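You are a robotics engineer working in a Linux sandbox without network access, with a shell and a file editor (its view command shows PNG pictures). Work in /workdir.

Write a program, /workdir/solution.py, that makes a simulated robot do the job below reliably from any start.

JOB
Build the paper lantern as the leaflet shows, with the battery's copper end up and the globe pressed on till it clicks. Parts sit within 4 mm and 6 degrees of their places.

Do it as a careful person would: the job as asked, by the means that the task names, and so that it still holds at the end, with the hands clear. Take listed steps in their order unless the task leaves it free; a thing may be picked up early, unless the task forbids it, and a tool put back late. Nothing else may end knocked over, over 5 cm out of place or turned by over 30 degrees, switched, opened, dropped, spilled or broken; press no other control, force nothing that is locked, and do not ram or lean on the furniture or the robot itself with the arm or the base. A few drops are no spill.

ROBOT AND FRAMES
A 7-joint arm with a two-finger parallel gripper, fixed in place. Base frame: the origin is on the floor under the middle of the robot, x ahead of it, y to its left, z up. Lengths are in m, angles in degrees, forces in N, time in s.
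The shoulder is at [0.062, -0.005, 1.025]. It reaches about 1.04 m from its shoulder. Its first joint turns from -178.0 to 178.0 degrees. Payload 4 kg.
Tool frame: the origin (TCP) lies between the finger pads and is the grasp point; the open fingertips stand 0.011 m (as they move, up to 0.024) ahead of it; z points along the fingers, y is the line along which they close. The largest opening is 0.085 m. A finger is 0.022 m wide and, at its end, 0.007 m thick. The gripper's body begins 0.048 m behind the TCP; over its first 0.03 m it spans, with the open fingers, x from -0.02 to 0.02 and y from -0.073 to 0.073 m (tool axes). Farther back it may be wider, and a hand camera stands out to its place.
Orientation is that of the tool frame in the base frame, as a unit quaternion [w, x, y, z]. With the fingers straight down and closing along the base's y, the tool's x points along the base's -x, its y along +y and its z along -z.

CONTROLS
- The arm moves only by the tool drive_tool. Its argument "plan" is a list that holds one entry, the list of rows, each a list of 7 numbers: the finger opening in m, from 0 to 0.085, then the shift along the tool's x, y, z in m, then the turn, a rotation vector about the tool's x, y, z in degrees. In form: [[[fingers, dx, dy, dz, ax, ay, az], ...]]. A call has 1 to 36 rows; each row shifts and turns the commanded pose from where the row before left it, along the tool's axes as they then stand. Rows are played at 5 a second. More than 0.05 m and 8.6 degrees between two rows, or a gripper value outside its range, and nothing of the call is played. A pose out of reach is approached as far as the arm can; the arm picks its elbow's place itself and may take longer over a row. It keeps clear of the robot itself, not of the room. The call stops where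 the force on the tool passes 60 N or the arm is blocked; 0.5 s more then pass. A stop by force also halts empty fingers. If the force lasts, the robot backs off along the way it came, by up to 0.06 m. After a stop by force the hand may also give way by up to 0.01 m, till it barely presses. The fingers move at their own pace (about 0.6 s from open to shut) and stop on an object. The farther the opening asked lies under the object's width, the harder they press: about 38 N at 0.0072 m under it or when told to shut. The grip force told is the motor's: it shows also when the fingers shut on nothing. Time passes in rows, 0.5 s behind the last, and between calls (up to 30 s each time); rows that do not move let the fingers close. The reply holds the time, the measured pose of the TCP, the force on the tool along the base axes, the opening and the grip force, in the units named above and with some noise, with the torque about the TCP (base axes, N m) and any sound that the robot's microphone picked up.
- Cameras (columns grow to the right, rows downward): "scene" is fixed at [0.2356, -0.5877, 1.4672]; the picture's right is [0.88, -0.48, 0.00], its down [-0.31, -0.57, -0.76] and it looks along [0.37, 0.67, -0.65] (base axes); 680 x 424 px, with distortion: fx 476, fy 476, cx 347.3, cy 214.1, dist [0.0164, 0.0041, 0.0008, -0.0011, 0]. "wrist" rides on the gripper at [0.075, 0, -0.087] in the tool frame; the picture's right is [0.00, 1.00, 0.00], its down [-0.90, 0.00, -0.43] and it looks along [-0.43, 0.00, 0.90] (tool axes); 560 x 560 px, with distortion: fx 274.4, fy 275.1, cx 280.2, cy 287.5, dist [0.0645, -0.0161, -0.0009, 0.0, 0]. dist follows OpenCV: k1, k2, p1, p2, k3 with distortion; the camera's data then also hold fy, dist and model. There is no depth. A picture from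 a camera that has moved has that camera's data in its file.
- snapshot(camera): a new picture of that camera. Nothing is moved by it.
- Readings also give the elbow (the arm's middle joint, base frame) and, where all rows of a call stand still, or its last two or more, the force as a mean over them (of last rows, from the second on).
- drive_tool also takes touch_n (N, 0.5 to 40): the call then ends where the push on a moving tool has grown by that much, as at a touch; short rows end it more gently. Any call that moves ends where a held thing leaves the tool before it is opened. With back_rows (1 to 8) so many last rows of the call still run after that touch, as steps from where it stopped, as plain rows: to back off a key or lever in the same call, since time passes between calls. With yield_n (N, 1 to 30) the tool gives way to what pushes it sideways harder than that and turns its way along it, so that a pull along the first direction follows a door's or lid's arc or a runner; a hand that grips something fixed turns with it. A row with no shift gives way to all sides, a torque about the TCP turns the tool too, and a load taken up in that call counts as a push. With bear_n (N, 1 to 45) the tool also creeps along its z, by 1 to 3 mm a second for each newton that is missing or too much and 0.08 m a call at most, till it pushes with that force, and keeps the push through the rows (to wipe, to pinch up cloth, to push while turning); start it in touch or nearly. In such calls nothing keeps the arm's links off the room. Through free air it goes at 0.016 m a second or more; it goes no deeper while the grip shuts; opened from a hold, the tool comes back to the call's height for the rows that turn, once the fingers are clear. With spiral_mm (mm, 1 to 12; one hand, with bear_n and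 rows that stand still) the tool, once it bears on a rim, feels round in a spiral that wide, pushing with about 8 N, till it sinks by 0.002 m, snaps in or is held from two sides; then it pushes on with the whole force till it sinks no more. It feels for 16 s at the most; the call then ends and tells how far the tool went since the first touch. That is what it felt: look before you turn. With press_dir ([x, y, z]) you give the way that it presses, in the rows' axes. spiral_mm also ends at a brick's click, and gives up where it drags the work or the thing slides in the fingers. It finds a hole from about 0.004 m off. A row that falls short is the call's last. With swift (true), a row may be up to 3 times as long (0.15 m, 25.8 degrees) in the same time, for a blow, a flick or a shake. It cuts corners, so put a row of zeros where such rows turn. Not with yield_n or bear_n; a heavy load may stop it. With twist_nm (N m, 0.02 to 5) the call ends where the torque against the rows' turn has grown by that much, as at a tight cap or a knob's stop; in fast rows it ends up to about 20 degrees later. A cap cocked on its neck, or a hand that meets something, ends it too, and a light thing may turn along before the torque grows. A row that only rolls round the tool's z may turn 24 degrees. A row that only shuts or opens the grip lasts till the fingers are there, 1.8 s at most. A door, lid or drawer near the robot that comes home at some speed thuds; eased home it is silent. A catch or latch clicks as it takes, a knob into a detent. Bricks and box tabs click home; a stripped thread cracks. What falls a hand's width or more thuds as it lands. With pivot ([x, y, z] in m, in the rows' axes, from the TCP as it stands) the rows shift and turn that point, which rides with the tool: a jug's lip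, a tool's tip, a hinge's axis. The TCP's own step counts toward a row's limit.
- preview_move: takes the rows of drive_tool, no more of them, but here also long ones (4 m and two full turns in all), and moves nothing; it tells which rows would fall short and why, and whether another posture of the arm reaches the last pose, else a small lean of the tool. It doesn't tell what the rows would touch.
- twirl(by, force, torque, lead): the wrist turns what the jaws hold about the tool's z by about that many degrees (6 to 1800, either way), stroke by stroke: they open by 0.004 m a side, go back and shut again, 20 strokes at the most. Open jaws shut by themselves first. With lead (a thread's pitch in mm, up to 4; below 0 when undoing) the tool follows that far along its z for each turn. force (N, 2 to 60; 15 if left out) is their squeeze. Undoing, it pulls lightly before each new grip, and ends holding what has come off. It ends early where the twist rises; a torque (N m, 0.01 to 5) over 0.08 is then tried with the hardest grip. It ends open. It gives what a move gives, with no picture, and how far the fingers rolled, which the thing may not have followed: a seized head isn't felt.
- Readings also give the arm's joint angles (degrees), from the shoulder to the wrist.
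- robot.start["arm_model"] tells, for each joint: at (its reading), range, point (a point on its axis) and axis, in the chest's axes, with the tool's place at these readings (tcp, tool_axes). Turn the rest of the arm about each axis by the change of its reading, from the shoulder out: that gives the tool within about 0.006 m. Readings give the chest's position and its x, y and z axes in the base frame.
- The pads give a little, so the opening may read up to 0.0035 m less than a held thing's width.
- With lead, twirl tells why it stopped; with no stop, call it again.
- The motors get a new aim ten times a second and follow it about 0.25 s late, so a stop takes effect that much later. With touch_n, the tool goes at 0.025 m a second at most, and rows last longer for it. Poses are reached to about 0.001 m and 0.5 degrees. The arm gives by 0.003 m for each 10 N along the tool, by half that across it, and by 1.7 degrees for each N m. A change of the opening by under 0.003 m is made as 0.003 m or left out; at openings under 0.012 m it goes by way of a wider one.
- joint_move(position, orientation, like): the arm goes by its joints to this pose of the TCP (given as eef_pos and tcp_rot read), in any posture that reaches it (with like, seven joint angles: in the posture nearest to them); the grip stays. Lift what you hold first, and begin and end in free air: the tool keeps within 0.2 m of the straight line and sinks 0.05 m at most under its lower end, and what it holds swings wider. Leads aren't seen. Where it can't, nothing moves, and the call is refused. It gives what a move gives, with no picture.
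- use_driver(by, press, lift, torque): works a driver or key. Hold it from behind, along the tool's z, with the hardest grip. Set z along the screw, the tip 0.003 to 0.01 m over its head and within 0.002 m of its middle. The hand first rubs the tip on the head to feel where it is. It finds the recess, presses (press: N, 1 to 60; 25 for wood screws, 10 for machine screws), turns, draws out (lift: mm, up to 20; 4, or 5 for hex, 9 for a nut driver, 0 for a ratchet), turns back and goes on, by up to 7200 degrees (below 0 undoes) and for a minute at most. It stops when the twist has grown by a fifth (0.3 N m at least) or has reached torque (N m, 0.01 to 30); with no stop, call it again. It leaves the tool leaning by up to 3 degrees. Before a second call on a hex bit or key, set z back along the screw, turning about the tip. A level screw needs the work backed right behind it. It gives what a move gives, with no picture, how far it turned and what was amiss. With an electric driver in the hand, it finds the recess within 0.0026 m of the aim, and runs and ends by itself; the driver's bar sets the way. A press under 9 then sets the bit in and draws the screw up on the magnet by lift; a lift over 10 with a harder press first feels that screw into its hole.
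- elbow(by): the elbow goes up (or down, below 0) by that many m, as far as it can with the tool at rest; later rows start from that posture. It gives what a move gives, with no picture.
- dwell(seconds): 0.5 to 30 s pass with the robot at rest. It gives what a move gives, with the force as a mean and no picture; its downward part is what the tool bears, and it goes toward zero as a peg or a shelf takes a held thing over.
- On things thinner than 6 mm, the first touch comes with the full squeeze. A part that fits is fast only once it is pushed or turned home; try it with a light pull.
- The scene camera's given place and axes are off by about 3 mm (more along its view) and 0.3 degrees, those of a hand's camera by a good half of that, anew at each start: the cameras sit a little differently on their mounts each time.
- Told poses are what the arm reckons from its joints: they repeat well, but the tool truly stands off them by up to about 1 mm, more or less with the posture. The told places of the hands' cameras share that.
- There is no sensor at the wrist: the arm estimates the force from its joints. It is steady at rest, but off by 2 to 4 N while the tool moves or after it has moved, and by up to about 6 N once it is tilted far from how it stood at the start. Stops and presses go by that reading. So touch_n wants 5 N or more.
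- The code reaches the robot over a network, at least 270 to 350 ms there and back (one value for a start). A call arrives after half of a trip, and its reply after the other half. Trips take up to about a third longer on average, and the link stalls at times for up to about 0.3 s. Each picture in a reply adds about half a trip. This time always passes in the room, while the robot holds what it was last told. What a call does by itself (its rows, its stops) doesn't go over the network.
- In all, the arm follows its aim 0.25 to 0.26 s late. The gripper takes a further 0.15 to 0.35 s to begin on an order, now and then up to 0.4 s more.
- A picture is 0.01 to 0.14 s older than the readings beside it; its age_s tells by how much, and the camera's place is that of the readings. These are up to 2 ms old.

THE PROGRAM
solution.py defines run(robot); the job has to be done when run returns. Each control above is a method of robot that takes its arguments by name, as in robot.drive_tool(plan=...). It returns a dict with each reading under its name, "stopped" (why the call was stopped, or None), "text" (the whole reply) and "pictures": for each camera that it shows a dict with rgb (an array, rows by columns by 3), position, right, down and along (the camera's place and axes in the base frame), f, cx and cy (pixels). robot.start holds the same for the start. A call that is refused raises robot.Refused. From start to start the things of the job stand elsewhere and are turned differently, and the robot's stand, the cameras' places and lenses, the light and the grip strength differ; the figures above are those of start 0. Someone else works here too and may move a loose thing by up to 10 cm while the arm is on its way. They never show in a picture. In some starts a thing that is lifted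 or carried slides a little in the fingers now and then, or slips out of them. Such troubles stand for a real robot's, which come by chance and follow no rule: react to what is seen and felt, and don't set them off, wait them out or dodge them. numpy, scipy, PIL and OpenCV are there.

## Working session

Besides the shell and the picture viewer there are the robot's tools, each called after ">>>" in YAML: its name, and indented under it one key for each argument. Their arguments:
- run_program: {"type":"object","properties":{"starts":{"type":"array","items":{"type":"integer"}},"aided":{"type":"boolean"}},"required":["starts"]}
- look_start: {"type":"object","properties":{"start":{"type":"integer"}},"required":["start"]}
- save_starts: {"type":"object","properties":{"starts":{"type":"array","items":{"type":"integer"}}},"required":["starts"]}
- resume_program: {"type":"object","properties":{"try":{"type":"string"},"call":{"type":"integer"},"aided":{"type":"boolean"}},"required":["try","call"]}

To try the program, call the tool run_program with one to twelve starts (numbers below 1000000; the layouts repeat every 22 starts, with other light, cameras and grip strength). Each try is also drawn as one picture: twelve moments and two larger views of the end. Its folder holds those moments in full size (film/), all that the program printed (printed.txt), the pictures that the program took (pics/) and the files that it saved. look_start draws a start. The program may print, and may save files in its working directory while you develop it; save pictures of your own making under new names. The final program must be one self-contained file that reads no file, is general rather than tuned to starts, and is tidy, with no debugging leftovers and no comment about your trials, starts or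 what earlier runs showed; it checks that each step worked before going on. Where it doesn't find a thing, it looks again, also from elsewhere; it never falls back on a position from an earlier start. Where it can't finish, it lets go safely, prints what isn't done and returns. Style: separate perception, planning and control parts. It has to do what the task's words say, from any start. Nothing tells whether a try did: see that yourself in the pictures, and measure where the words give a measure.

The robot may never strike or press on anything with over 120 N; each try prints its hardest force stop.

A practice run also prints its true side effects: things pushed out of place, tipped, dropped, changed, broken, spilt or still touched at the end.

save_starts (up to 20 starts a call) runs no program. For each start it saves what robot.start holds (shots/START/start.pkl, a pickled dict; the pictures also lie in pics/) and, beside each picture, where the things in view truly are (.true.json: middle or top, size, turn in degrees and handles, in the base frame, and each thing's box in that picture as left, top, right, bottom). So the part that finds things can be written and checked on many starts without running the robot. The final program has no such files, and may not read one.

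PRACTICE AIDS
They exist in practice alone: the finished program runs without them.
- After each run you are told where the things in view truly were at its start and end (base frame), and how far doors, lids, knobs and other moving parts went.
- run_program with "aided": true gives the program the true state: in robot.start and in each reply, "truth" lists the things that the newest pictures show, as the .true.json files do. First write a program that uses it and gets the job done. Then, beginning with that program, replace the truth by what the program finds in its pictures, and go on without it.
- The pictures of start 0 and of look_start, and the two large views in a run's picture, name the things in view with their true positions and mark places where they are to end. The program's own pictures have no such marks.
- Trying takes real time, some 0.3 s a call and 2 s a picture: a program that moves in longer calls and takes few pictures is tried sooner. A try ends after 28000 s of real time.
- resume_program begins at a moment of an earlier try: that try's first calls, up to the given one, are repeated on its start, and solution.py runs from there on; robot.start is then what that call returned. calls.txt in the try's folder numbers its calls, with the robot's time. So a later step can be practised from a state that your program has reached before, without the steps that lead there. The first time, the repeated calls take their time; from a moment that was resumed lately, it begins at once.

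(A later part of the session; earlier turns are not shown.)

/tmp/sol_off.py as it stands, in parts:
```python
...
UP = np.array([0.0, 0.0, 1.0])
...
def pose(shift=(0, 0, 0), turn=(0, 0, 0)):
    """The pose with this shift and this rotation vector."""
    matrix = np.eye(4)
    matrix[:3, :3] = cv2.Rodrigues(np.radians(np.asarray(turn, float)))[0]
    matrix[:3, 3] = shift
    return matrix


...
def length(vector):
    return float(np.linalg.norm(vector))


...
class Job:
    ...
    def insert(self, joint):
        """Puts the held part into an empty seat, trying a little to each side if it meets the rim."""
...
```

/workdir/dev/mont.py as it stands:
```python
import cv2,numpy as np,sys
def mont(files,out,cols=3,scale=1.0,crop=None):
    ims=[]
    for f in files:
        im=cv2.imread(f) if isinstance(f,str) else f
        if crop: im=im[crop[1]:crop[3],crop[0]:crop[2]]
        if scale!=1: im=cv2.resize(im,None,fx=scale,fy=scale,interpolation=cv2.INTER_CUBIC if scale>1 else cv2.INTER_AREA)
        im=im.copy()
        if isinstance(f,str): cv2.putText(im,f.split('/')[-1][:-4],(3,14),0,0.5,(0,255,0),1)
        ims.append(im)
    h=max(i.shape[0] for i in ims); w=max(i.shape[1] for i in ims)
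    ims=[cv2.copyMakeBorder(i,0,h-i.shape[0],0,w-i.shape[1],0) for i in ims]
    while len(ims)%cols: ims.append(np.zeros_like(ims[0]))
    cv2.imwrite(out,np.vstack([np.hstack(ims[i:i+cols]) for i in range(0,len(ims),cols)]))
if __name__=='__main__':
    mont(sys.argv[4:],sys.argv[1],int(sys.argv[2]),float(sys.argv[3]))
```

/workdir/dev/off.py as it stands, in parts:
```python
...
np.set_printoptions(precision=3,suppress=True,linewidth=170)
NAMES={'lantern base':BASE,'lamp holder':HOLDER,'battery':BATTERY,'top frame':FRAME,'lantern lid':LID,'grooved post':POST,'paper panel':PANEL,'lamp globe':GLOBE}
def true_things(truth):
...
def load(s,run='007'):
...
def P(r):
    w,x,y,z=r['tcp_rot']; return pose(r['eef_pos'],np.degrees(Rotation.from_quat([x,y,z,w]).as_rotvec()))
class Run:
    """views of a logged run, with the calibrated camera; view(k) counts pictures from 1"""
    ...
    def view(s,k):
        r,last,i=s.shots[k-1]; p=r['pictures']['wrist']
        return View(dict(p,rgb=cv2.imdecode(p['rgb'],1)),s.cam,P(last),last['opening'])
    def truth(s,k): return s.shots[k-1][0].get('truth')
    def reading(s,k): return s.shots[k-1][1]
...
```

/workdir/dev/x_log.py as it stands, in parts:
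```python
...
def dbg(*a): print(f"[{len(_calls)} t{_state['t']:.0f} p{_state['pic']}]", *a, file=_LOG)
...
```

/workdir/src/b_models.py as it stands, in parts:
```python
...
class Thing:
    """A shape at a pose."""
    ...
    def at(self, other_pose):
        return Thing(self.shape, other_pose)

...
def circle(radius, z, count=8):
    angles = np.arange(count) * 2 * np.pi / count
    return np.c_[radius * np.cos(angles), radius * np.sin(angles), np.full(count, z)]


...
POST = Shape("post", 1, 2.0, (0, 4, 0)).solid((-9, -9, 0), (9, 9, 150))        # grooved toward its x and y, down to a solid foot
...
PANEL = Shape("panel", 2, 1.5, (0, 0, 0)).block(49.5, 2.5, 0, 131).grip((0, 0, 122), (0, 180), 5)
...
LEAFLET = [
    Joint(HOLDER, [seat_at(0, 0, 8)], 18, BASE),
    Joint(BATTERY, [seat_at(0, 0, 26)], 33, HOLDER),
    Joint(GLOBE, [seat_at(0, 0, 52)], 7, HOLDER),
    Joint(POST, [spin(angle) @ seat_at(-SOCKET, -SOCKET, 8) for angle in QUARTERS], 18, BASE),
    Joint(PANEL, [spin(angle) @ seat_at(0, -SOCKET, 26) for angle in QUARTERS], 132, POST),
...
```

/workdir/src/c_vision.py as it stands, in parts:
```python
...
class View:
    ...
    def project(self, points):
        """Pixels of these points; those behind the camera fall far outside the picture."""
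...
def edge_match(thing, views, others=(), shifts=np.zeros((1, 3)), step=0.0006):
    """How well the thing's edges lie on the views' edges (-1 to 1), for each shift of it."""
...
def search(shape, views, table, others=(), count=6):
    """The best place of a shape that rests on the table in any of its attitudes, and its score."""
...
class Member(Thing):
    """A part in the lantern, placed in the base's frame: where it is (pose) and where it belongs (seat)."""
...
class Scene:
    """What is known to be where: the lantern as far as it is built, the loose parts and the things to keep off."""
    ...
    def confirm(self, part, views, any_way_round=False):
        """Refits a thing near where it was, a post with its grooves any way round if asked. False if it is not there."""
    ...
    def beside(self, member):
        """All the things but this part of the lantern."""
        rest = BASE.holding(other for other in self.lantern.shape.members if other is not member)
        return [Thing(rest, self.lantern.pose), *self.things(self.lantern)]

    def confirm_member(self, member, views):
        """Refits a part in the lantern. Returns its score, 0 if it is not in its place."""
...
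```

```bash
cd /workdir && cat > dev/t37.py <<'E'
import pickle,sys,numpy as np
d=pickle.load(open(f'/workdir/runs/{sys.argv[1]}/log.pkl','rb'))
for i in range(int(sys.argv[2]),int(sys.argv[3])):
    n,kw,r=d['calls'][i]
    if n=='snapshot':
        tr=[(t['name'],t['centre'],t.get('tilt'),t.get('yaw')) for t in r.get('truth') or [] if len(sys.argv)>4 and sys.argv[4] in t['name']]
        print(i+1,'snap',tr)
    elif isinstance(r,str): print(i+1,n,r)
    else: print(i+1,n,len(kw.get('plan',[[]])[0]),{k:v for k,v in kw.items() if k in('touch_n',)},r['eef_pos'],r['opening'],r['grasp_force'],r['force'],r['moment'],(r['stopped'] or '')[:50])
E
python3 dev/t37.py 025_start49 545 556 frame; python3 dev/t37.py 025_start49 570 579 frame;  python3 dev/t37.py 025_start49 595 602 frame; python3 dev/t37.py 025_start49 298 308 post | cut -c1-250; grep -n "transfer top\|grip" runs/025_start49/dbg.txt | tail -12
```

```text
546 drive_tool 15 {} [0.7313, -0.0616, 0.9397] 0.0448 0.1 [-1.4, 0.2, -1.0] [-0.07, -0.14, 0.02] 
547 snap [('top frame', [0.739, -0.119, 0.75], 0, -172.0)]
548 drive_tool 10 {} [0.7327, -0.0611, 0.8088] 0.0448 0.1 [-0.9, -0.9, -0.1] [0.16, 0.06, 0.0] 
549 snap [('top frame', [0.739, -0.119, 0.75], 0, -172.0)]
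550 drive_tool 2 {} [0.7315, -0.0602, 0.8047] 0.0448 0.0 [0.2, -0.7, 0.7] [0.15, 0.15, 0.06] 
551 drive_tool 10 {'touch_n': 9} [0.7317, -0.0602, 0.7689] 0.0448 0.0 [-0.2, -1.4, 0.5] [0.06, 0.07, 0.06] 
552 snap [('top frame', [0.739, -0.119, 0.75], 0, -172.0)]
553 drive_tool 1 {} [0.7317, -0.0605, 0.7693] 0.0308 33.4 [0.0, -1.3, 0.8] [0.16, 0.12, 0.05] 
554 drive_tool 7 {} [0.7321, -0.0603, 0.7986] 0.0 27.2 [-1.2, -0.4, -1.0] [-0.08, -0.1, -0.14] stopped in row 6: the held thing left the tool; th
555 drive_tool 1 {} [0.7323, -0.0604, 0.7987] 0.0851 0.0 [-0.8, -0.6, -1.2] [-0.07, -0.06, -0.15] 
556 drive_tool 27 {} [0.43, 0.3304, 1.1186] 0.0851 0.1 [0.8, -1.9, -2.4] [0.12, 0.08, -0.05] 
571 drive_tool 10 {} [0.6824, -0.1253, 0.8085] 0.0452 0.0 [-0.1, -1.6, 0.4] [0.15, 0.08, -0.09] 
572 snap [('top frame', [0.739, -0.117, 0.75], 0, -172.0)]
573 drive_tool 2 {} [0.682, -0.1263, 0.8045] 0.0452 0.0 [-0.4, -0.9, 0.9] [-0.02, 0.06, -0.03] 
574 drive_tool 10 {'touch_n': 9} [0.6822, -0.1255, 0.7689] 0.0452 0.1 [-0.8, -1.0, 0.7] [-0.08, -0.06, 0.03] 
575 snap [('top frame', [0.739, -0.117, 0.75], 0, -172.0)]
576 drive_tool 1 {} [0.6823, -0.1255, 0.7692] 0.0308 33.1 [-0.6, -1.5, 0.4] [-0.01, -0.17, 0.05] 
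577 drive_tool 7 {} [0.6822, -0.1261, 0.7989] 0.0 27.2 [-1.5, -0.8, -2.0] [0.0, -0.24, -0.21] stopped in row 7: the held thing left the tool; th
578 drive_tool 1 {} [0.6821, -0.1261, 0.7988] 0.0851 0.1 [-1.4, -0.9, -1.9] [0.02, -0.21, -0.23] 
579 drive_tool 27 {} [0.4279, 0.3281, 1.12] 0.0851 0.1 [-0.2, -1.8, 0.1] [0.26, 0.2, 0.0] 
596 drive_tool 2 {} [0.6828, -0.1259, 0.8046] 0.0452 0.0 [1.4, -2.4, 0.7] [0.29, 0.34, -0.05] 
597 drive_tool 10 {'touch_n': 9} [0.683, -0.1268, 0.7686] 0.0452 0.1 [0.2, -0.2, 2.2] [0.08, 0.12, -0.01] 
598 snap [('top frame', [0.74, -0.119, 0.75], 0, -172.0)]
599 drive_tool 1 {} [0.683, -0.1268, 0.7687] 0.0308 33.7 [-0.5, 0.0, 1.7] [-0.08, -0.18, 0.0] 
600 drive_tool 4 {} [0.6829, -0.1271, 0.7985] 0.0338 0.0 [-0.2, -0.2, -0.7] [-0.07, 0.14, -0.2] 
601 drive_tool 1 {} [0.6829, -0.127, 0.7984] 0.0 26.4 [-0.2, -0.2, -0.8] [-0.07, 0.13, -0.19] 
602 drive_tool 1 {} [0.6829, -0.1271, 0.7984] 0.0851 0.1 [-0.1, -0.2, -1.0] [-0.07, 0.15, -0.2] 
299 snap [('grooved post', [0.455, 0.425, 0.821], 0, 106.0), ('grooved post', [0.467, 0.383, 0.821], 0, -164.0), ('grooved post', [0.479, 0.34, 0.821], 0, 106.0), ('grooved post', [0.459, 0.05, 0.749], 90, -6.0)]
300 drive_tool 10 {} [0.4605, 0.0001, 0.8089] 0.0319 0.0 [-0.9, -2.1, 0.2] [0.23, 0.05, -0.19] 
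301 snap [('grooved post', [0.455, 0.425, 0.821], 0, 106.0), ('grooved post', [0.467, 0.383, 0.821], 0, -164.0), ('grooved post', [0.479, 0.34, 0.821], 0, 106.0), ('grooved post', [0.459, 0.05, 0.749], 90, -6.0)]
302 drive_tool 2 {} [0.4605, -0.0015, 0.8042] 0.0319 0.0 [0.0, -1.1, 0.3] [0.15, 0.09, -0.1] 
303 drive_tool 10 {'touch_n': 9} [0.4606, -0.0016, 0.7684] 0.0319 0.1 [-1.0, -1.4, 0.5] [0.1, -0.03, -0.18] 
304 snap [('grooved post', [0.455, 0.425, 0.821], 0, 106.0), ('grooved post', [0.467, 0.383, 0.821], 0, -164.0), ('grooved post', [0.479, 0.34, 0.821], 0, 106.0), ('grooved post', [0.459, 0.05, 0.749], 90, -6.0)]
305 drive_tool 1 {} [0.4609, -0.0016, 0.7682] 0.0179 33.9 [-1.1, -0.9, 0.0] [0.01, -0.04, -0.2] 
306 drive_tool 7 {} [0.4607, -0.0021, 0.798] 0.0179 33.7 [-0.6, -2.1, -2.0] [0.29, 0.04, -0.22] 
307 drive_tool 36 {} [0.4728, -0.0179, 0.9639] 0.0 26.9 [-0.7, 0.3, -0.9] [-0.04, -0.02, -0.26] stopped in row 10: the held thing left the tool; t
308 drive_tool 1 {} [0.4728, -0.0178, 0.9638] 0.0851 0.0 [-1.5, 0.6, -0.8] [-0.1, -0.09, -0.28] 
184:[512 t1330 p156] grip 4.9 
191:[532 t1377 p160] grip 4.9 
195:[544 t1408 p162] transfer top frame [0.732, -0.061, 0.769] head 8 tilt 0 
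196:[553 t1424 p165] grip 30.8 
201:[567 t1452 p171] transfer top frame [0.682, -0.126, 0.769] head 98 tilt 0 
202:[576 t1473 p174] grip 30.8 
207:[590 t1501 p180] transfer top frame [0.683, -0.127, 0.769] head 98 tilt 0 
208:[599 t1522 p183] grip 30.8 
215:[614 t1551 p189] transfer top frame [0.681, -0.127, 0.769] head 98 tilt 0 
216:[624 t1572 p192] grip 30.8 
224:[647 t1619 p199] grip 23.9 
234:[673 t1670 p209] grip 23.9 
```

```bash
cd /workdir && grep -n "post" runs/025_start61/dbg.txt | sed -n 8,45p | cut -c1-140; ls runs/025_start61/ | grep -E "ov_(08[0-9]|09[0-2])" | tr '\n' ' '; python3 dev/t37.py 025_start61 243 286 post | grep snap | sed 's/grooved post//g' | cut -c1-260
```

```text
50:[204 t494 p65] fit_standing post 0.24 moved -0.2 -0.9 -0.0 -0.0 0.0 0.0 
51:[204 t494 p65] fit_standing post 0.35 moved -0.8 -0.6 0.0 -0.0 0.0 -0.0 
52:[204 t494 p65] transfer post [0.587, 0.114, 0.891] head 80 tilt 0 
56:[214 t513 p67] DROPPED ('post', 0) [0.66 0.03 1.06]
57:[214 t513 p67] TROUBLE the post is not in the fingers
59:[227 t537 p73] fit_standing post 0.07 moved 0.1 0.3 0.0 -0.0 0.0 0.0 
60:[227 t537 p73] fit_standing post 0.08 moved 0.0 -0.1 0.0 0.0 -0.0 0.0 
61:[227 t537 p73] fit_standing post 0.20 moved -0.3 3.2 -0.0 -0.1 0.0 -0.0 
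62:[227 t537 p73] fit_standing post 0.20 moved 3.1 -0.1 -0.0 -0.0 0.0 -0.1 
63:[227 t537 p73] search post 0.11 [0.455, 0.14, 0.814] lean 0 (11s)
64:[239 t577 p79] fit_standing post 0.16 moved -0.4 2.3 0.0 -0.0 -0.0 -0.0 
65:[239 t577 p79] fit_standing post 0.16 moved 2.4 -0.0 0.0 -0.0 0.0 -0.0 
66:[239 t577 p79] fit_standing post 0.13 moved -0.0 -2.4 0.0 0.0 0.0 -0.1 
67:[239 t577 p79] fit_standing post 0.10 moved -1.5 -0.2 -0.0 0.0 -0.0 0.0 
68:[239 t577 p79] search post 0.18 [0.694, 0.109, 0.814] lean 0 (16s)
69:[239 t577 p79] confirm_member post False 0.00 0.0 0.0 0.0 0.0 0.0 0.0 
70:[239 t577 p79] judge post NOT HOME False 
71:[239 t577 p79] confirm_member post False 0.01 0.0 0.0 0.0 0.0 0.0 0.0 
72:[239 t577 p79] judge post NOT HOME False 
73:[239 t577 p79] confirm_member post False 0.03 0.0 0.0 0.0 0.0 0.0 0.0 
74:[239 t577 p79] judge post NOT HOME False 
75:[239 t577 p79] confirm_member post False -0.04 0.0 0.0 0.0 0.0 0.0 0.0 
76:[239 t577 p79] judge post NOT HOME False 
77:[239 t577 p79] search_lying_post 0.71 [0.52 0.06 0.75] (15s)
80:[243 t616 p81] fit_resting post 0.45 moved 0.1 -0.8 0.1 -0.1 0.1 0.2 
81:[243 t616 p81] fit_resting post 0.50 moved -0.4 -1.1 0.1 -0.2 0.1 -0.2 
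82:[243 t616 p81] fit_resting post 0.43 moved -1.0 0.3 0.1 0.1 0.2 -0.2 
84:[243 t616 p81] transfer post [0.5, 0.058, 0.769] head 7 tilt 35 (7s)
89:[271 t688 p88] fit_standing post 0.38 moved -0.1 0.0 0.0 -0.0 -0.0 0.0 
90:[271 t688 p88] fit_standing post 0.42 moved 0.0 0.1 0.0 -0.0 0.0 -0.0 
91:[271 t688 p88] fit_standing post 0.43 moved 0.1 -0.4 0.0 -0.0 0.0 0.0 
92:[271 t688 p88] fit_standing post 0.40 moved -0.4 -0.1 0.0 0.0 0.0 0.0 
93:[271 t688 p88] transfer post [0.57, -0.171, 0.885] head 90 tilt 0 
96:[286 t722 p92] lower post False at 0.1 0.0 -17.9 0.0 0.1 0.1 F [-1.1  0.7  8.7] 
97:[290 t730 p93] lower post False at -0.1 -0.2 -18.0 0.0 -0.1 -0.4 F [-0.3  0.4  8.2] 
98:[294 t738 p94] lower post False at 0.2 0.3 -18.3 0.1 -0.0 0.1 F [-0.9  1.7  5.4] 
99:[298 t746 p95] lower post False at 0.1 -0.6 -18.2 0.0 -0.1 0.1 F [-0.4 -0.1  8.2] 
100:[302 t754 p96] lower post False at 1.0 -0.5 -18.3 0.1 0.2 -0.1 F [-0.1 -0.9  2. ] 
ov_081_post.jpg ov_082_post.jpg ov_083_post.jpg ov_084_post.jpg ov_085_heldpost.jpg ov_086_post.jpg ov_088_post.jpg ov_089_post.jpg ov_090_post.jpg ov_091_base.jpg ov_091_heldpost.jpg ov_092_base.jpg ov_092_heldpost.jpg 248 snap [('', [0.609, 0.244, 0.821], 0, 80.0), ('', [0.602, 0.201, 0.821], 0, 170.0), ('', [0.594, 0.158, 0.821], 0, 80.0), ('', [0.525, 0.061, 0.749], 90, -54.0), ('post stand', [0.598, 0.179, 0.754], 0, -100.0)]
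250 snap [('', [0.609, 0.244, 0.821], 0, 80.0), ('', [0.602, 0.201, 0.821], 0, 170.0), ('', [0.594, 0.158, 0.821], 0, 80.0), ('', [0.525, 0.061, 0.749], 90, -54.0), ('post stand', [0.598, 0.179, 0.754], 0, -100.0)]
253 snap [('', [0.609, 0.244, 0.821], 0, 80.0), ('', [0.602, 0.201, 0.821], 0, 170.0), ('', [0.594, 0.158, 0.821], 0, 80.0), ('', [0.525, 0.061, 0.749], 90, -54.0), ('post stand', [0.598, 0.179, 0.754], 0, -100.0)]
258 snap [('', [0.609, 0.244, 0.821], 0, 80.0), ('', [0.602, 0.201, 0.821], 0, 170.0), ('', [0.594, 0.158, 0.821], 0, 80.0), ('', [0.57, -0.17, 0.848], 180, 89.0)]
264 snap [('', [0.609, 0.244, 0.821], 0, 80.0), ('', [0.602, 0.201, 0.821], 0, 170.0), ('', [0.594, 0.158, 0.821], 0, 80.0), ('', [0.57, -0.171, 0.815], 180, 90.0)]
267 snap [('', [0.609, 0.244, 0.821], 0, 80.0), ('', [0.602, 0.201, 0.821], 0, 170.0), ('', [0.594, 0.158, 0.821], 0, 80.0), ('', [0.57, -0.171, 0.815], 180, 90.0), ('post stand', [0.598, 0.179, 0.754], 0, -100.0)]
271 snap [('', [0.609, 0.244, 0.821], 0, 80.0), ('', [0.602, 0.201, 0.821], 0, 170.0), ('', [0.594, 0.158, 0.821], 0, 80.0), ('', [0.57, -0.171, 0.815], 180, 90.0)]
274 snap [('', [0.609, 0.244, 0.821], 0, 80.0), ('', [0.602, 0.201, 0.821], 0, 170.0), ('', [0.594, 0.158, 0.821], 0, 80.0), ('', [0.57, -0.171, 0.815], 180, 90.0)]
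277 snap [('', [0.609, 0.244, 0.821], 0, 80.0), ('', [0.602, 0.201, 0.821], 0, 170.0), ('', [0.594, 0.158, 0.821], 0, 80.0), ('', [0.57, -0.171, 0.815], 180, 90.0)]
282 snap [('', [0.609, 0.244, 0.821], 0, 80.0), ('', [0.602, 0.201, 0.821], 0, 170.0), ('', [0.594, 0.158, 0.821], 0, 80.0), ('', [0.664, -0.081, 0.992], 180, -86.0), ('post stand', [0.598, 0.179, 0.754], 0, -100.0)]
284 snap [('', [0.609, 0.244, 0.821], 0, 80.0), ('', [0.602, 0.201, 0.821], 0, 170.0), ('', [0.594, 0.158, 0.821], 0, 80.0), ('', [0.662, -0.08, 0.857], 180, -86.0), ('post stand', [0.598, 0.179, 0.754], 0, -100.0)]
```

```bash
cd /workdir && cat > dev/t38.py <<'E'
import sys; sys.path.insert(0,'/workdir/dev')
from off import *
R=Run('025_start61')
ims=[]
post=Thing(POST,pose((0.525,0.062,0.748),(0,0,0)))
for k,c,h in ((80,(0.525,0.062,0.749),90),(81,(0.525,0.062,0.749),90),(87,(0.57,-0.171,0.87),40),(88,(0.57,-0.171,0.87),40)):
    v=R.view(k); uv=v.project(np.array([c]))[0]; kk=500/(2*h); M=np.array([[kk,0,-kk*(uv[0]-h)],[0,kk,-kk*(uv[1]-h)]])
    ims.append(cv2.warpAffine(v.image.astype(np.uint8)[...,::-1].copy(),M,(500,500),flags=cv2.INTER_CUBIC))
cv2.imwrite('/tmp/a.png',np.vstack([np.hstack(ims[:2]),np.hstack(ims[2:])]))
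E
python3 dev/t38.py
```

```text
(no output)
```

View /tmp/a.png

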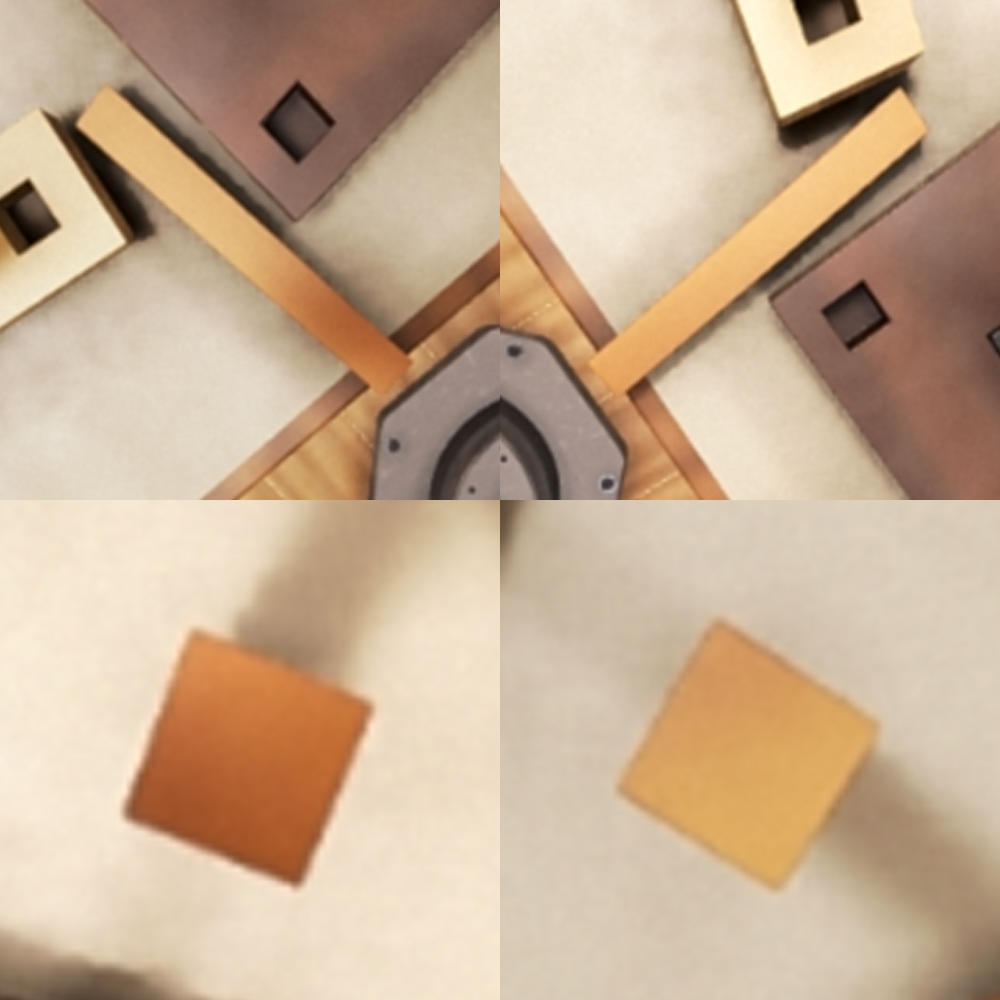

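```bash
cd /workdir && cat > dev/t39.py <<'E'
import glob,re,collections,numpy as np
z=collections.defaultdict(list)
for f in sorted(glob.glob('runs/0[12]*/dbg.txt')):
    if int(f[5:8])<17: continue
    for l in open(f):
        m=re.search(r'lower ([a-z ]+) True at (\S+) (\S+) (\S+)',l)
        if m: z[m[1]].append((-float(m[4]),f[5:-8]))
for k,v in z.items():
    a=np.array([x[0] for x in v]); print(k,len(a),np.percentile(a,[0,5,50,95,100]).round(1),sorted(v)[-5:])
E
python3 dev/t39.py; cat dev/t31.py; python3 dev/t31.py | tail -30 | cut -c1-170
```

```text
holder 36 [-0.5 -0.3  0.1  0.2  0.3] [(0.2, '020_start38'), (0.2, '023_start48'), (0.2, '023_start52'), (0.2, '025_start49'), (0.3, '025_start52')]
battery 32 [-0.7 -0.6 -0.1  0.2  0.3] [(-0.0, '020_start39'), (0.1, '018_start26'), (0.2, '020_start38'), (0.2, '023_start52'), (0.3, '020_start29')]
globe 33 [1.  1.2 1.6 2.9 3.2] [(2.4, '025_start49'), (2.7, '019_start30'), (2.7, '020_start32'), (3.1, '023_start52'), (3.2, '025_start50')]
post 118 [-0.9 -0.3  0.   0.5  1. ] [(0.6, '019_start36'), (0.6, '025_start50'), (0.7, '019_start36'), (0.8, '025_start49'), (1.0, '023_start49')]
panel 98 [-1.2 -0.7 -0.1  4.9 13.2] [(5.2, '017_start23'), (6.6, '019_start40'), (6.7, '025_start61'), (12.3, '025_start61'), (13.2, '025_start61')]
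top frame 23 [-1.3 -1.2 -0.1  0.8  1. ] [(0.6, '021_start43'), (0.7, '020_start39'), (0.7, '025_start49'), (0.8, '019_start31'), (1.0, '021_start44')]
lid 23 [-1.7 -1.6 -1.1 -0.7  0.3] [(-0.9, '020_start29'), (-0.8, '017_start28'), (-0.8, '019_start36'), (-0.7, '017_start27'), (0.3, '017_start23')]
import pickle,glob,sys,numpy as np
for f in sorted(glob.glob('/workdir/runs/0[12]*/log.pkl')):
    if '/023_' in f: continue
    try: d=pickle.load(open(f,'rb')); calls=d['calls']
    except Exception: continue
    grip=None; picks=0
    for i,(n,kw,r) in enumerate(calls):
        if isinstance(r,str) or n!='drive_tool': continue
        w=kw['plan'][0][0][0]
        if w==0 and grip is None: grip=r; picks+=1
        if w>0: grip=None
        if grip and w==0 and r['opening']<grip['opening']-0.003:
            print(f.split('/')[-2],'pick',picks,'width',grip['opening'],'force',grip['grasp_force'],'dt',round(r['t']-grip['t'],1),'moved',np.round(np.array(r['eef_pos'])-grip['eef_pos'],3),(r['stopped'] or '')[:45], 'heard' in r['text']); grip=dict(r,opening=-1)
013_start23 pick 12 width 0.0047 force 27.7 dt 1.7 moved [-0.001  0.     0.031] stopped in row 5: the held thing left the too False
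017_start25 pick 5 width 0.0252 force 43.4 dt 5.9 moved [0.028 0.026 0.176] stopped in row 12: the held thing left the to True
017_start26 pick 1 width 0.038 force 26.0 dt 4.1 moved [ 0.    -0.     0.099] stopped in row 4: the held thing left the too False
019_start40 pick 10 width 0.0049 force 24.6 dt 1.9 moved [0.   0.   0.03] stopped in row 6: the held thing left the too False
020_start32 pick 13 width 0.0048 force 40.9 dt 2.1 moved [-0.001  0.     0.03 ] stopped in row 7: the held thing left the too False
024_start58 pick 1 width 0.0048 force 29.6 dt 1.5 moved [0.   0.   0.03] stopped in row 5: the held thing left the too False
025_start49 pick 2 width 0.0251 force 34.0 dt 7.4 moved [ 0.014 -0.009  0.177]  False
025_start49 pick 9 width 0.0179 force 33.2 dt 6.7 moved [ 0.016 -0.017  0.171]  False
025_start49 pick 11 width 0.0179 force 33.9 dt 5.1 moved [ 0.012 -0.016  0.196] stopped in row 10: the held thing left the to True
025_start49 pick 21 width 0.0308 force 33.4 dt 1.9 moved [0.    0.    0.029] stopped in row 6: the held thing left the too False
025_start49 pick 22 width 0.0308 force 33.1 dt 1.9 moved [-0.    -0.001  0.03 ] stopped in row 7: the held thing left the too False
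025_start49 pick 23 width 0.0308 force 33.7 dt 3.7 moved [-0.   -0.    0.03]  False
025_start49 pick 25 width 0.0239 force 33.8 dt 8.6 moved [0.021 0.113 0.189]  False
025_start50 pick 2 width 0.0248 force 40.1 dt 6.9 moved [-0.001  0.     0.177]  False
025_start50 pick 10 width 0.018 force 39.8 dt 8.7 moved [ 0.023 -0.132  0.172]  True
025_start52 pick 2 width 0.0252 force 31.8 dt 7.7 moved [0.091 0.12  0.176]  False
025_start60 pick 2 width 0.0252 force 29.4 dt 6.3 moved [ 0.    -0.     0.121]  False
025_start61 pick 2 width 0.0252 force 44.8 dt 6.6 moved [ 0.    -0.     0.158]  False
025_start61 pick 8 width 0.018 force 44.2 dt 6.7 moved [ 0.069 -0.086  0.168]  False
025_start61 pick 18 width 0.0048 force 41.9 dt 2.0 moved [0.   0.   0.03] stopped in row 7: the held thing left the too False
025_start61 pick 21 width 0.0307 force 44.5 dt 8.5 moved [-0.134  0.031  0.194]  False
025_start62 pick 2 width 0.0253 force 43.0 dt 7.0 moved [-0.001  0.     0.176]  False
025_start62 pick 11 width 0.018 force 42.9 dt 6.5 moved [ 0.02  -0.062  0.172]  False
```

```bash
cd /workdir && cat dev/t34.py | head -40; cat dev/replay.py; grep -n "confirm_member panel" runs/025_start61/dbg.txt runs/021_start41/dbg.txt runs/019_start40/dbg.txt | cut -c1-150
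```

```text
exec(open('/workdir/dev/off.py').read())
import re
from multiprocessing import Pool
cv2.setNumThreads(1)
ORDER=['holder','battery','globe','post','panel','top frame','lid']
def job(name):
    R=Run(name); log=open(R.dir+'/dbg.txt').read(); out=[]
    ent=[(int(k),n) for k,n in re.findall(r'p(\d+)\] confirm_member ([a-z ]+) True',log)]
    last={}
    for k,n in ent[:-2]: last[n]=k
    for i,n in enumerate([None]+ORDER):
        if n and n not in last: continue
        ks=[last[n]] if n else range(1,7); vs=[R.view(k) for k in ks]
        b=[t for k in ks for t in R.truth(k) if t['name']=='lantern base']
        if not b: continue
        sc=Scene(); sc.lantern.pose=pose(np.r_[b[0]['centre'][:2],0.74]+R.bias,(0,0,b[0]['yaw']))
        for j in LEAFLET[:i]: sc.lantern.shape.members+=[Member(j.shape,s) for s in j.seats]
        sc.confirm(sc.lantern,vs)
        for kind,j in (('there',LEAFLET[i-1] if i else None),('empty',LEAFLET[i] if i<7 else None)):
            if j is None: continue
            for m in (sc.built(j.shape) if kind=='there' else [Member(j.shape,s) for s in j.seats]):
                sc.confirm_member(m,vs); t=m.at(sc.lantern.pose@m.pose); nm,sp=t.stance.spots[0]
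                sh,seen=colour_share(nm,carry(t.pose,sp),vs)
                out.append((j.shape.name,kind,edge_match(t,vs,sc.beside(m))[0],(sh*seen).sum()/max(seen.sum(),1)))
    return out
with Pool(2) as p: res=sum(p.map(job,sys.argv[1:]),[])
for n in ORDER:
    for kind in ('there','empty'):
        a=np.array([r[2:] for r in res if r[:2]==(n,kind)])
        print(n,kind,len(a),'edge',np.percentile(a[:,0],[0,20,50,80,100]).round(2),'colour',np.percentile(a[:,1],[0,20,50,80,100]).round(2))
"""replay.py RUNDIR : runs the current build against the recorded replies, till the calls differ in kind."""
import pickle,sys,os,glob
class Stop(BaseException): pass
class Replay:
    replay=1
    class Refused(Exception): pass
    def __init__(s,d,limit=1e9): s.start=d['start']; s.calls=d['calls']; s.i=0; s.limit=limit
    def __getattr__(s,name):
        def call(**kw):
            if s.i>=min(len(s.calls),s.limit) or s.calls[s.i][0]!=name: raise Stop(s.i)
            r=s.calls[s.i][2]; s.i+=1
            if isinstance(r,str): raise s.Refused(r)
            if name=='snapshot':
                import cv2
                r=dict(r,pictures={k:dict(p,rgb=cv2.imdecode(p['rgb'],1)) for k,p in r['pictures'].items()})
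            return r
        return call
if __name__=='__main__':
    d=pickle.load(open(sys.argv[1]+'/log.pkl','rb')); os.makedirs('/tmp/rp',exist_ok=True); os.chdir('/tmp/rp')
    exec(compile(open('/workdir/solution.py').read(),'/workdir/solution.py','exec'),globals())
    try: run(Replay(d))
    except Stop as e: print('diverged at',e)
runs/025_start61/dbg.txt:205:[664 t1530 p196] confirm_member panel True 0.80 -0.0 -0.3 0.0 0.2 -0.0 0.2 
runs/025_start61/dbg.txt:211:[683 t1577 p200] confirm_member panel True 0.83 -0.0 -0.1 -0.0 0.1 0.0 0.3 
runs/025_start61/dbg.txt:230:[734 t1693 p215] confirm_member panel True 0.65 -0.0 0.3 0.0 -0.2 0.0 -0.8 
runs/025_start61/dbg.txt:251:[774 t1793 p224] confirm_member panel True 0.80 -0.0 0.2 0.0 -0.1 -0.0 -0.4 
runs/021_start41/dbg.txt:81:[314 t720 p88] confirm_member panel True 0.85 0.0 -0.1 -0.0 0.2 -0.0 -0.0 
runs/021_start41/dbg.txt:86:[333 t765 p92] confirm_member panel True 0.86 0.0 -0.1 -0.0 0.1 -0.0 -0.0 
runs/021_start41/dbg.txt:91:[352 t812 p96] confirm_member panel True 0.83 -0.0 0.2 -0.0 -0.2 -0.0 -0.2 
runs/021_start41/dbg.txt:96:[372 t859 p100] confirm_member panel True 0.83 0.0 -0.1 -0.0 0.1 -0.0 -0.1 
runs/019_start40/dbg.txt:87:[296 t732 p86] confirm_member panel False 0.03 0.0 0.0 0.0 0.0 0.0 0.0 
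runs/019_start40/dbg.txt:89:[296 t732 p86] confirm_member panel False 0.25 -0.0 0.0 0.0 0.0 0.0 0.0 
runs/019_start40/dbg.txt:91:[296 t732 p86] confirm_member panel False -0.03 0.0 0.0 0.0 0.0 0.0 0.0 
runs/019_start40/dbg.txt:93:[296 t732 p86] confirm_member panel False 0.22 -0.0 0.0 0.0 0.0 0.0 0.0 
runs/019_start40/dbg.txt:99:[316 t792 p90] confirm_member panel True 0.86 0.0 -0.2 -0.0 0.1 -0.0 -0.2 
runs/019_start40/dbg.txt:104:[335 t842 p94] confirm_member panel True 0.82 -0.0 -0.1 -0.0 0.1 0.0 -0.0 
runs/019_start40/dbg.txt:109:[354 t892 p98] confirm_member panel True 0.82 -0.0 0.0 -0.0 -0.0 0.0 -0.1 
runs/019_start40/dbg.txt:115:[374 t943 p102] confirm_member panel True 0.82 -0.0 0.1 -0.0 -0.1 -0.0 0.3 
```

```bash
cd /workdir && cat > dev/t40.py <<'E'
exec(open('/workdir/dev/off.py').read())
import re
from multiprocessing import Pool
cv2.setNumThreads(1)
def job(name):
    R=Run(name); log=open(R.dir+'/dbg.txt').read(); out=[]
    ks=[int(k) for k in re.findall(r'p(\d+)\] confirm_member panel True',log)]
    for k in ks:
        vs=[R.view(k)]; tr=R.truth(k)
        b=[t for j in range(k-12,k+1) for t in R.truth(j) if t['name']=='lantern base']
        if not b: continue
        sc=Scene(); sc.lantern.pose=pose(np.r_[b[-1]['centre'][:2],0.74]+R.bias,(0,0,b[-1]['yaw']))
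        for j in LEAFLET[:4]: sc.lantern.shape.members+=[Member(j.shape,s) for s in j.seats]
        tool=P(R.reading(k)); seats=sorted(LEAFLET[4].seats,key=lambda s:length(((sc.lantern.pose@s)-tool)[:2,3]))
        for s in seats:
            t=[t for t in tr if t['name']=='paper panel' and length((sc.lantern.pose@s)[:2,3]-t['centre'][:2])<0.015]
            if t or s is seats[0]: sc.lantern.shape.members.append(Member(PANEL,s))
            if s is seats[0]: m=sc.lantern.shape.members[-1]; z=t[0]['centre'][2] if t else 0
        sc.confirm(sc.lantern,vs); score=sc.confirm_member(m,vs)
        home=m.at(sc.lantern.pose@m.pose); hs=np.arange(0,0.02,0.001)
        e=edge_match(home,vs,sc.beside(m),hs[:,None]*UP)
        out.append((name,k,z,round(score,2),round(e[0],2),round(e[4:].max(),2),4+int(e[4:].argmax())))
    return out
with Pool(2) as p: res=sum(p.map(job,sys.argv[1:]),[])
for r in res: print(*r)
E
python3 dev/t40.py 025_start61 021_start41 021_start42 019_start40 020_start29
```

```text
025_start61 196 0.845 0.8 0.8 0.82 4
025_start61 200 0.831 0.83 0.83 0.81 6
025_start61 215 0.832 0.65 0.65 0.63 6
025_start61 224 0.846 0.8 0.8 0.81 11
021_start41 88 0.831 0.85 0.85 0.84 4
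021_start41 92 0.831 0.86 0.86 0.83 4
021_start41 96 0.831 0.83 0.83 0.82 5
021_start41 100 0.831 0.83 0.83 0.81 4
021_start42 85 0.831 0.8 0.8 0.8 5
021_start42 90 0.831 0.81 0.81 0.8 6
021_start42 94 0.831 0.82 0.82 0.82 4
021_start42 98 0.831 0.82 0.82 0.8 6
019_start40 90 0.831 0.86 0.86 0.85 4
019_start40 94 0.831 0.83 0.83 0.81 7
019_start40 98 0.831 0.82 0.82 0.81 6
019_start40 102 0.831 0.82 0.82 0.8 6
020_start29 83 0.831 0.82 0.82 0.82 4
020_start29 87 0.831 0.83 0.83 0.81 4
020_start29 91 0.831 0.82 0.82 0.81 4
020_start29 95 0.831 0.82 0.82 0.81 4
```

```bash
cd /workdir && for s in 50 62; do grep -nE "search_lying|TRUTH|FOUND|search top frame|fit_resting top frame|TROUBLE" runs/025_start$s/dbg.txt | tail -n +4 | head -12 | cut -c1-230; done; cat dev/t35.py dev/t36.py
```

```text
29:[90 t225 p35] FOUND [([0.584, -0.071, 0.753], 90)]
85:[289 t697 p90] TROUBLE the post is not in the fingers
111:[314 t763 p102] search_lying_post 0.59 [ 0.68 -0.27  0.75] (9s)
114:[314 t763 p102] TRUTH [([0.535, 0.25, 0.821], 0), ([0.525, 0.207, 0.821], 0), ([0.515, 0.164, 0.821], 0), ([0.637, -0.089, 0.823], 0), ([0.332, -0.045, 0.009], 90)]
115:[314 t763 p102] FOUND [([0.524, 0.209, 0.821], 0), ([0.533, 0.252, 0.821], 0), ([0.678, -0.273, 0.749], 91)]
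150:[384 t957 p122] TROUBLE the post cannot be brought to its seat
157:[403 t1012 p130] TROUBLE the post cannot be brought to its seat
162:[420 t1062 p138] TROUBLE the post cannot be brought to its seat
174:[437 t1111 p146] TROUBLE the post cannot be brought to its seat
183:[454 t1159 p154] TROUBLE the post cannot be brought to its seat
193:[473 t1212 p162] TROUBLE the post cannot be brought to its seat
86:[291 t672 p87] TROUBLE the post is not in the fingers
124:[316 t739 p99] search_lying_post 0.68 [ 0.77 -0.2   0.75] (21s)
128:[316 t739 p99] TRUTH [([0.58, 0.276, 0.821], 0), ([0.666, 0.038, 0.823], 0), ([0.558, 0.017, 0.823], 0), ([0.58, -0.091, 0.823], 0), ([0.569, 0.206, 0.777], 90)]
129:[316 t739 p99] FOUND [([0.772, -0.203, 0.747], 92)]
137:[320 t779 p101] TROUBLE the post cannot be brought to its seat
143:[339 t827 p109] TROUBLE the post cannot be brought to its seat
149:[356 t873 p117] TROUBLE the post cannot be brought to its seat
156:[373 t920 p125] TROUBLE the post cannot be brought to its seat
163:[390 t966 p133] TROUBLE the post cannot be brought to its seat
exec(open('/workdir/dev/off.py').read())
from multiprocessing import Pool
import re
cv2.setNumThreads(1)
def job(a):
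    name,k0=a; R=Run(name); k0=k0 or int(re.search(r'FIRST (\d+)',open(R.dir+'/dbg.txt').read())[1]); out=[]
    for k in (k0,k0+6):
        if k+5>len(R.shots) or (name=='023_start53' and k>k0): break
        vs=[R.view(i) for i in range(k,k+6)]; sc,odd=scene_from(R,range(k0,min(k0+12,len(R.shots))),vs); t0=time.time()
        th,score=search_lying_post(vs,sc.table,sc.things())
        o=[t for t in odd if 'post' in t['name']]
        out.append(f"{name} {k} {score:.2f} "+(f"{th.middle} lean {lean_of(th.pose):.0f}" if th else '')+f" true {[(t['centre'],t['tilt']) for t in o]} {time.time()-t0:.0f}s")
    return '\n'.join(out)
with Pool(2) as p:
    for r in p.imap(job,[('023_start49',55),('023_start50',88),('023_start52',88),('023_start53',67),('024_start56',0),('024_start57',0),('023_start48',70),('024_start54',0),('024_start55',0),('024_start58',0)]): print(r,flush=True)
exec(open('/workdir/dev/off.py').read())
from multiprocessing import Pool
import re
cv2.setNumThreads(1)
def tilt(m): return f'{180-lean_of(m):.0f}'
def job(a):
    name,k0,empty=a; R=Run(name); k0=k0 or int(re.search(r'FIRST (\d+)',open(R.dir+'/dbg.txt').read())[1])
    ks=range(k0,min(k0+(6 if name=='023_start53' else 12),len(R.shots)+1)); vs=[R.view(i) for i in ks]; sc,odd=scene_from(R,ks,vs); t0=time.time()
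    th,score=search_lying_post(vs,sc.table,sc.things()); out=f"{name} {score:.2f} {th.middle} {time.time()-t0:.0f}s"
    if not [t for t in odd if 'post' in t['name'] and t['centre'][2]>0.7]: return out+' (none there)'
    sc.confirm(th,vs,True); sc.loose.append(th); Pl=Planner(Reach(R.d['start']),sc); part=th
    if empty: sc.loose=[p for p in sc.loose if p.shape is not POST or p is th]
    for _ in range(3):
        for f in (Pl.standing_seats,Pl.lying_seats):
            t0=time.time(); seats=f(part); g=Pl.transfer(part,seats); out+=f' | {f.__name__[:5]} {len(seats)} {time.time()-t0:.0f}s'
            if g: break
        if not g: return out+' FAIL'
        sc.loose.remove(part); c,seat=Pl.best_seat(part,g,seats,Pl.ceiling()); out+=f' z{g.hold[2,3]*1e3:.0f} {tilt(part.pose@g.hold)}>{tilt(seat@g.hold)} lean {lean_of(seat):.0f}'
        part=part.at(seat); sc.loose.append(part)
        if part.is_upright: return out
    return out+' FAIL'
with Pool(2) as p:
    for r in p.imap(job,eval(sys.argv[1])): print(r,flush=True)
```

```bash
cd /workdir && cat > dev/t38.py <<'E'
import sys; sys.path.insert(0,'/workdir/dev')
from off import *
ims=[]
for name,ks,c,h in (('025_start50',(94,100),(0.678,-0.273,0.749),110),('025_start62',(91,97),(0.772,-0.203,0.747),110),('025_start62',(89,95),(0.569,0.206,0.777),110)):
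    R=Run(name)
    for k in ks:
        v=R.view(k); uv=v.project(np.array([c]))[0]; kk=330/(2*h); M=np.array([[kk,0,-kk*(uv[0]-h)],[0,kk,-kk*(uv[1]-h)]])
        im=cv2.warpAffine(v.image.astype(np.uint8)[...,::-1].copy(),M,(330,330),flags=cv2.INTER_CUBIC); cv2.circle(im,(165,165),3,(0,255,0),-1); ims.append(im)
cv2.imwrite('/tmp/a.png',np.vstack([np.hstack(ims[0::2]),np.hstack(ims[1::2])]))
E
python3 dev/t38.py
```

```text
(no output)
```

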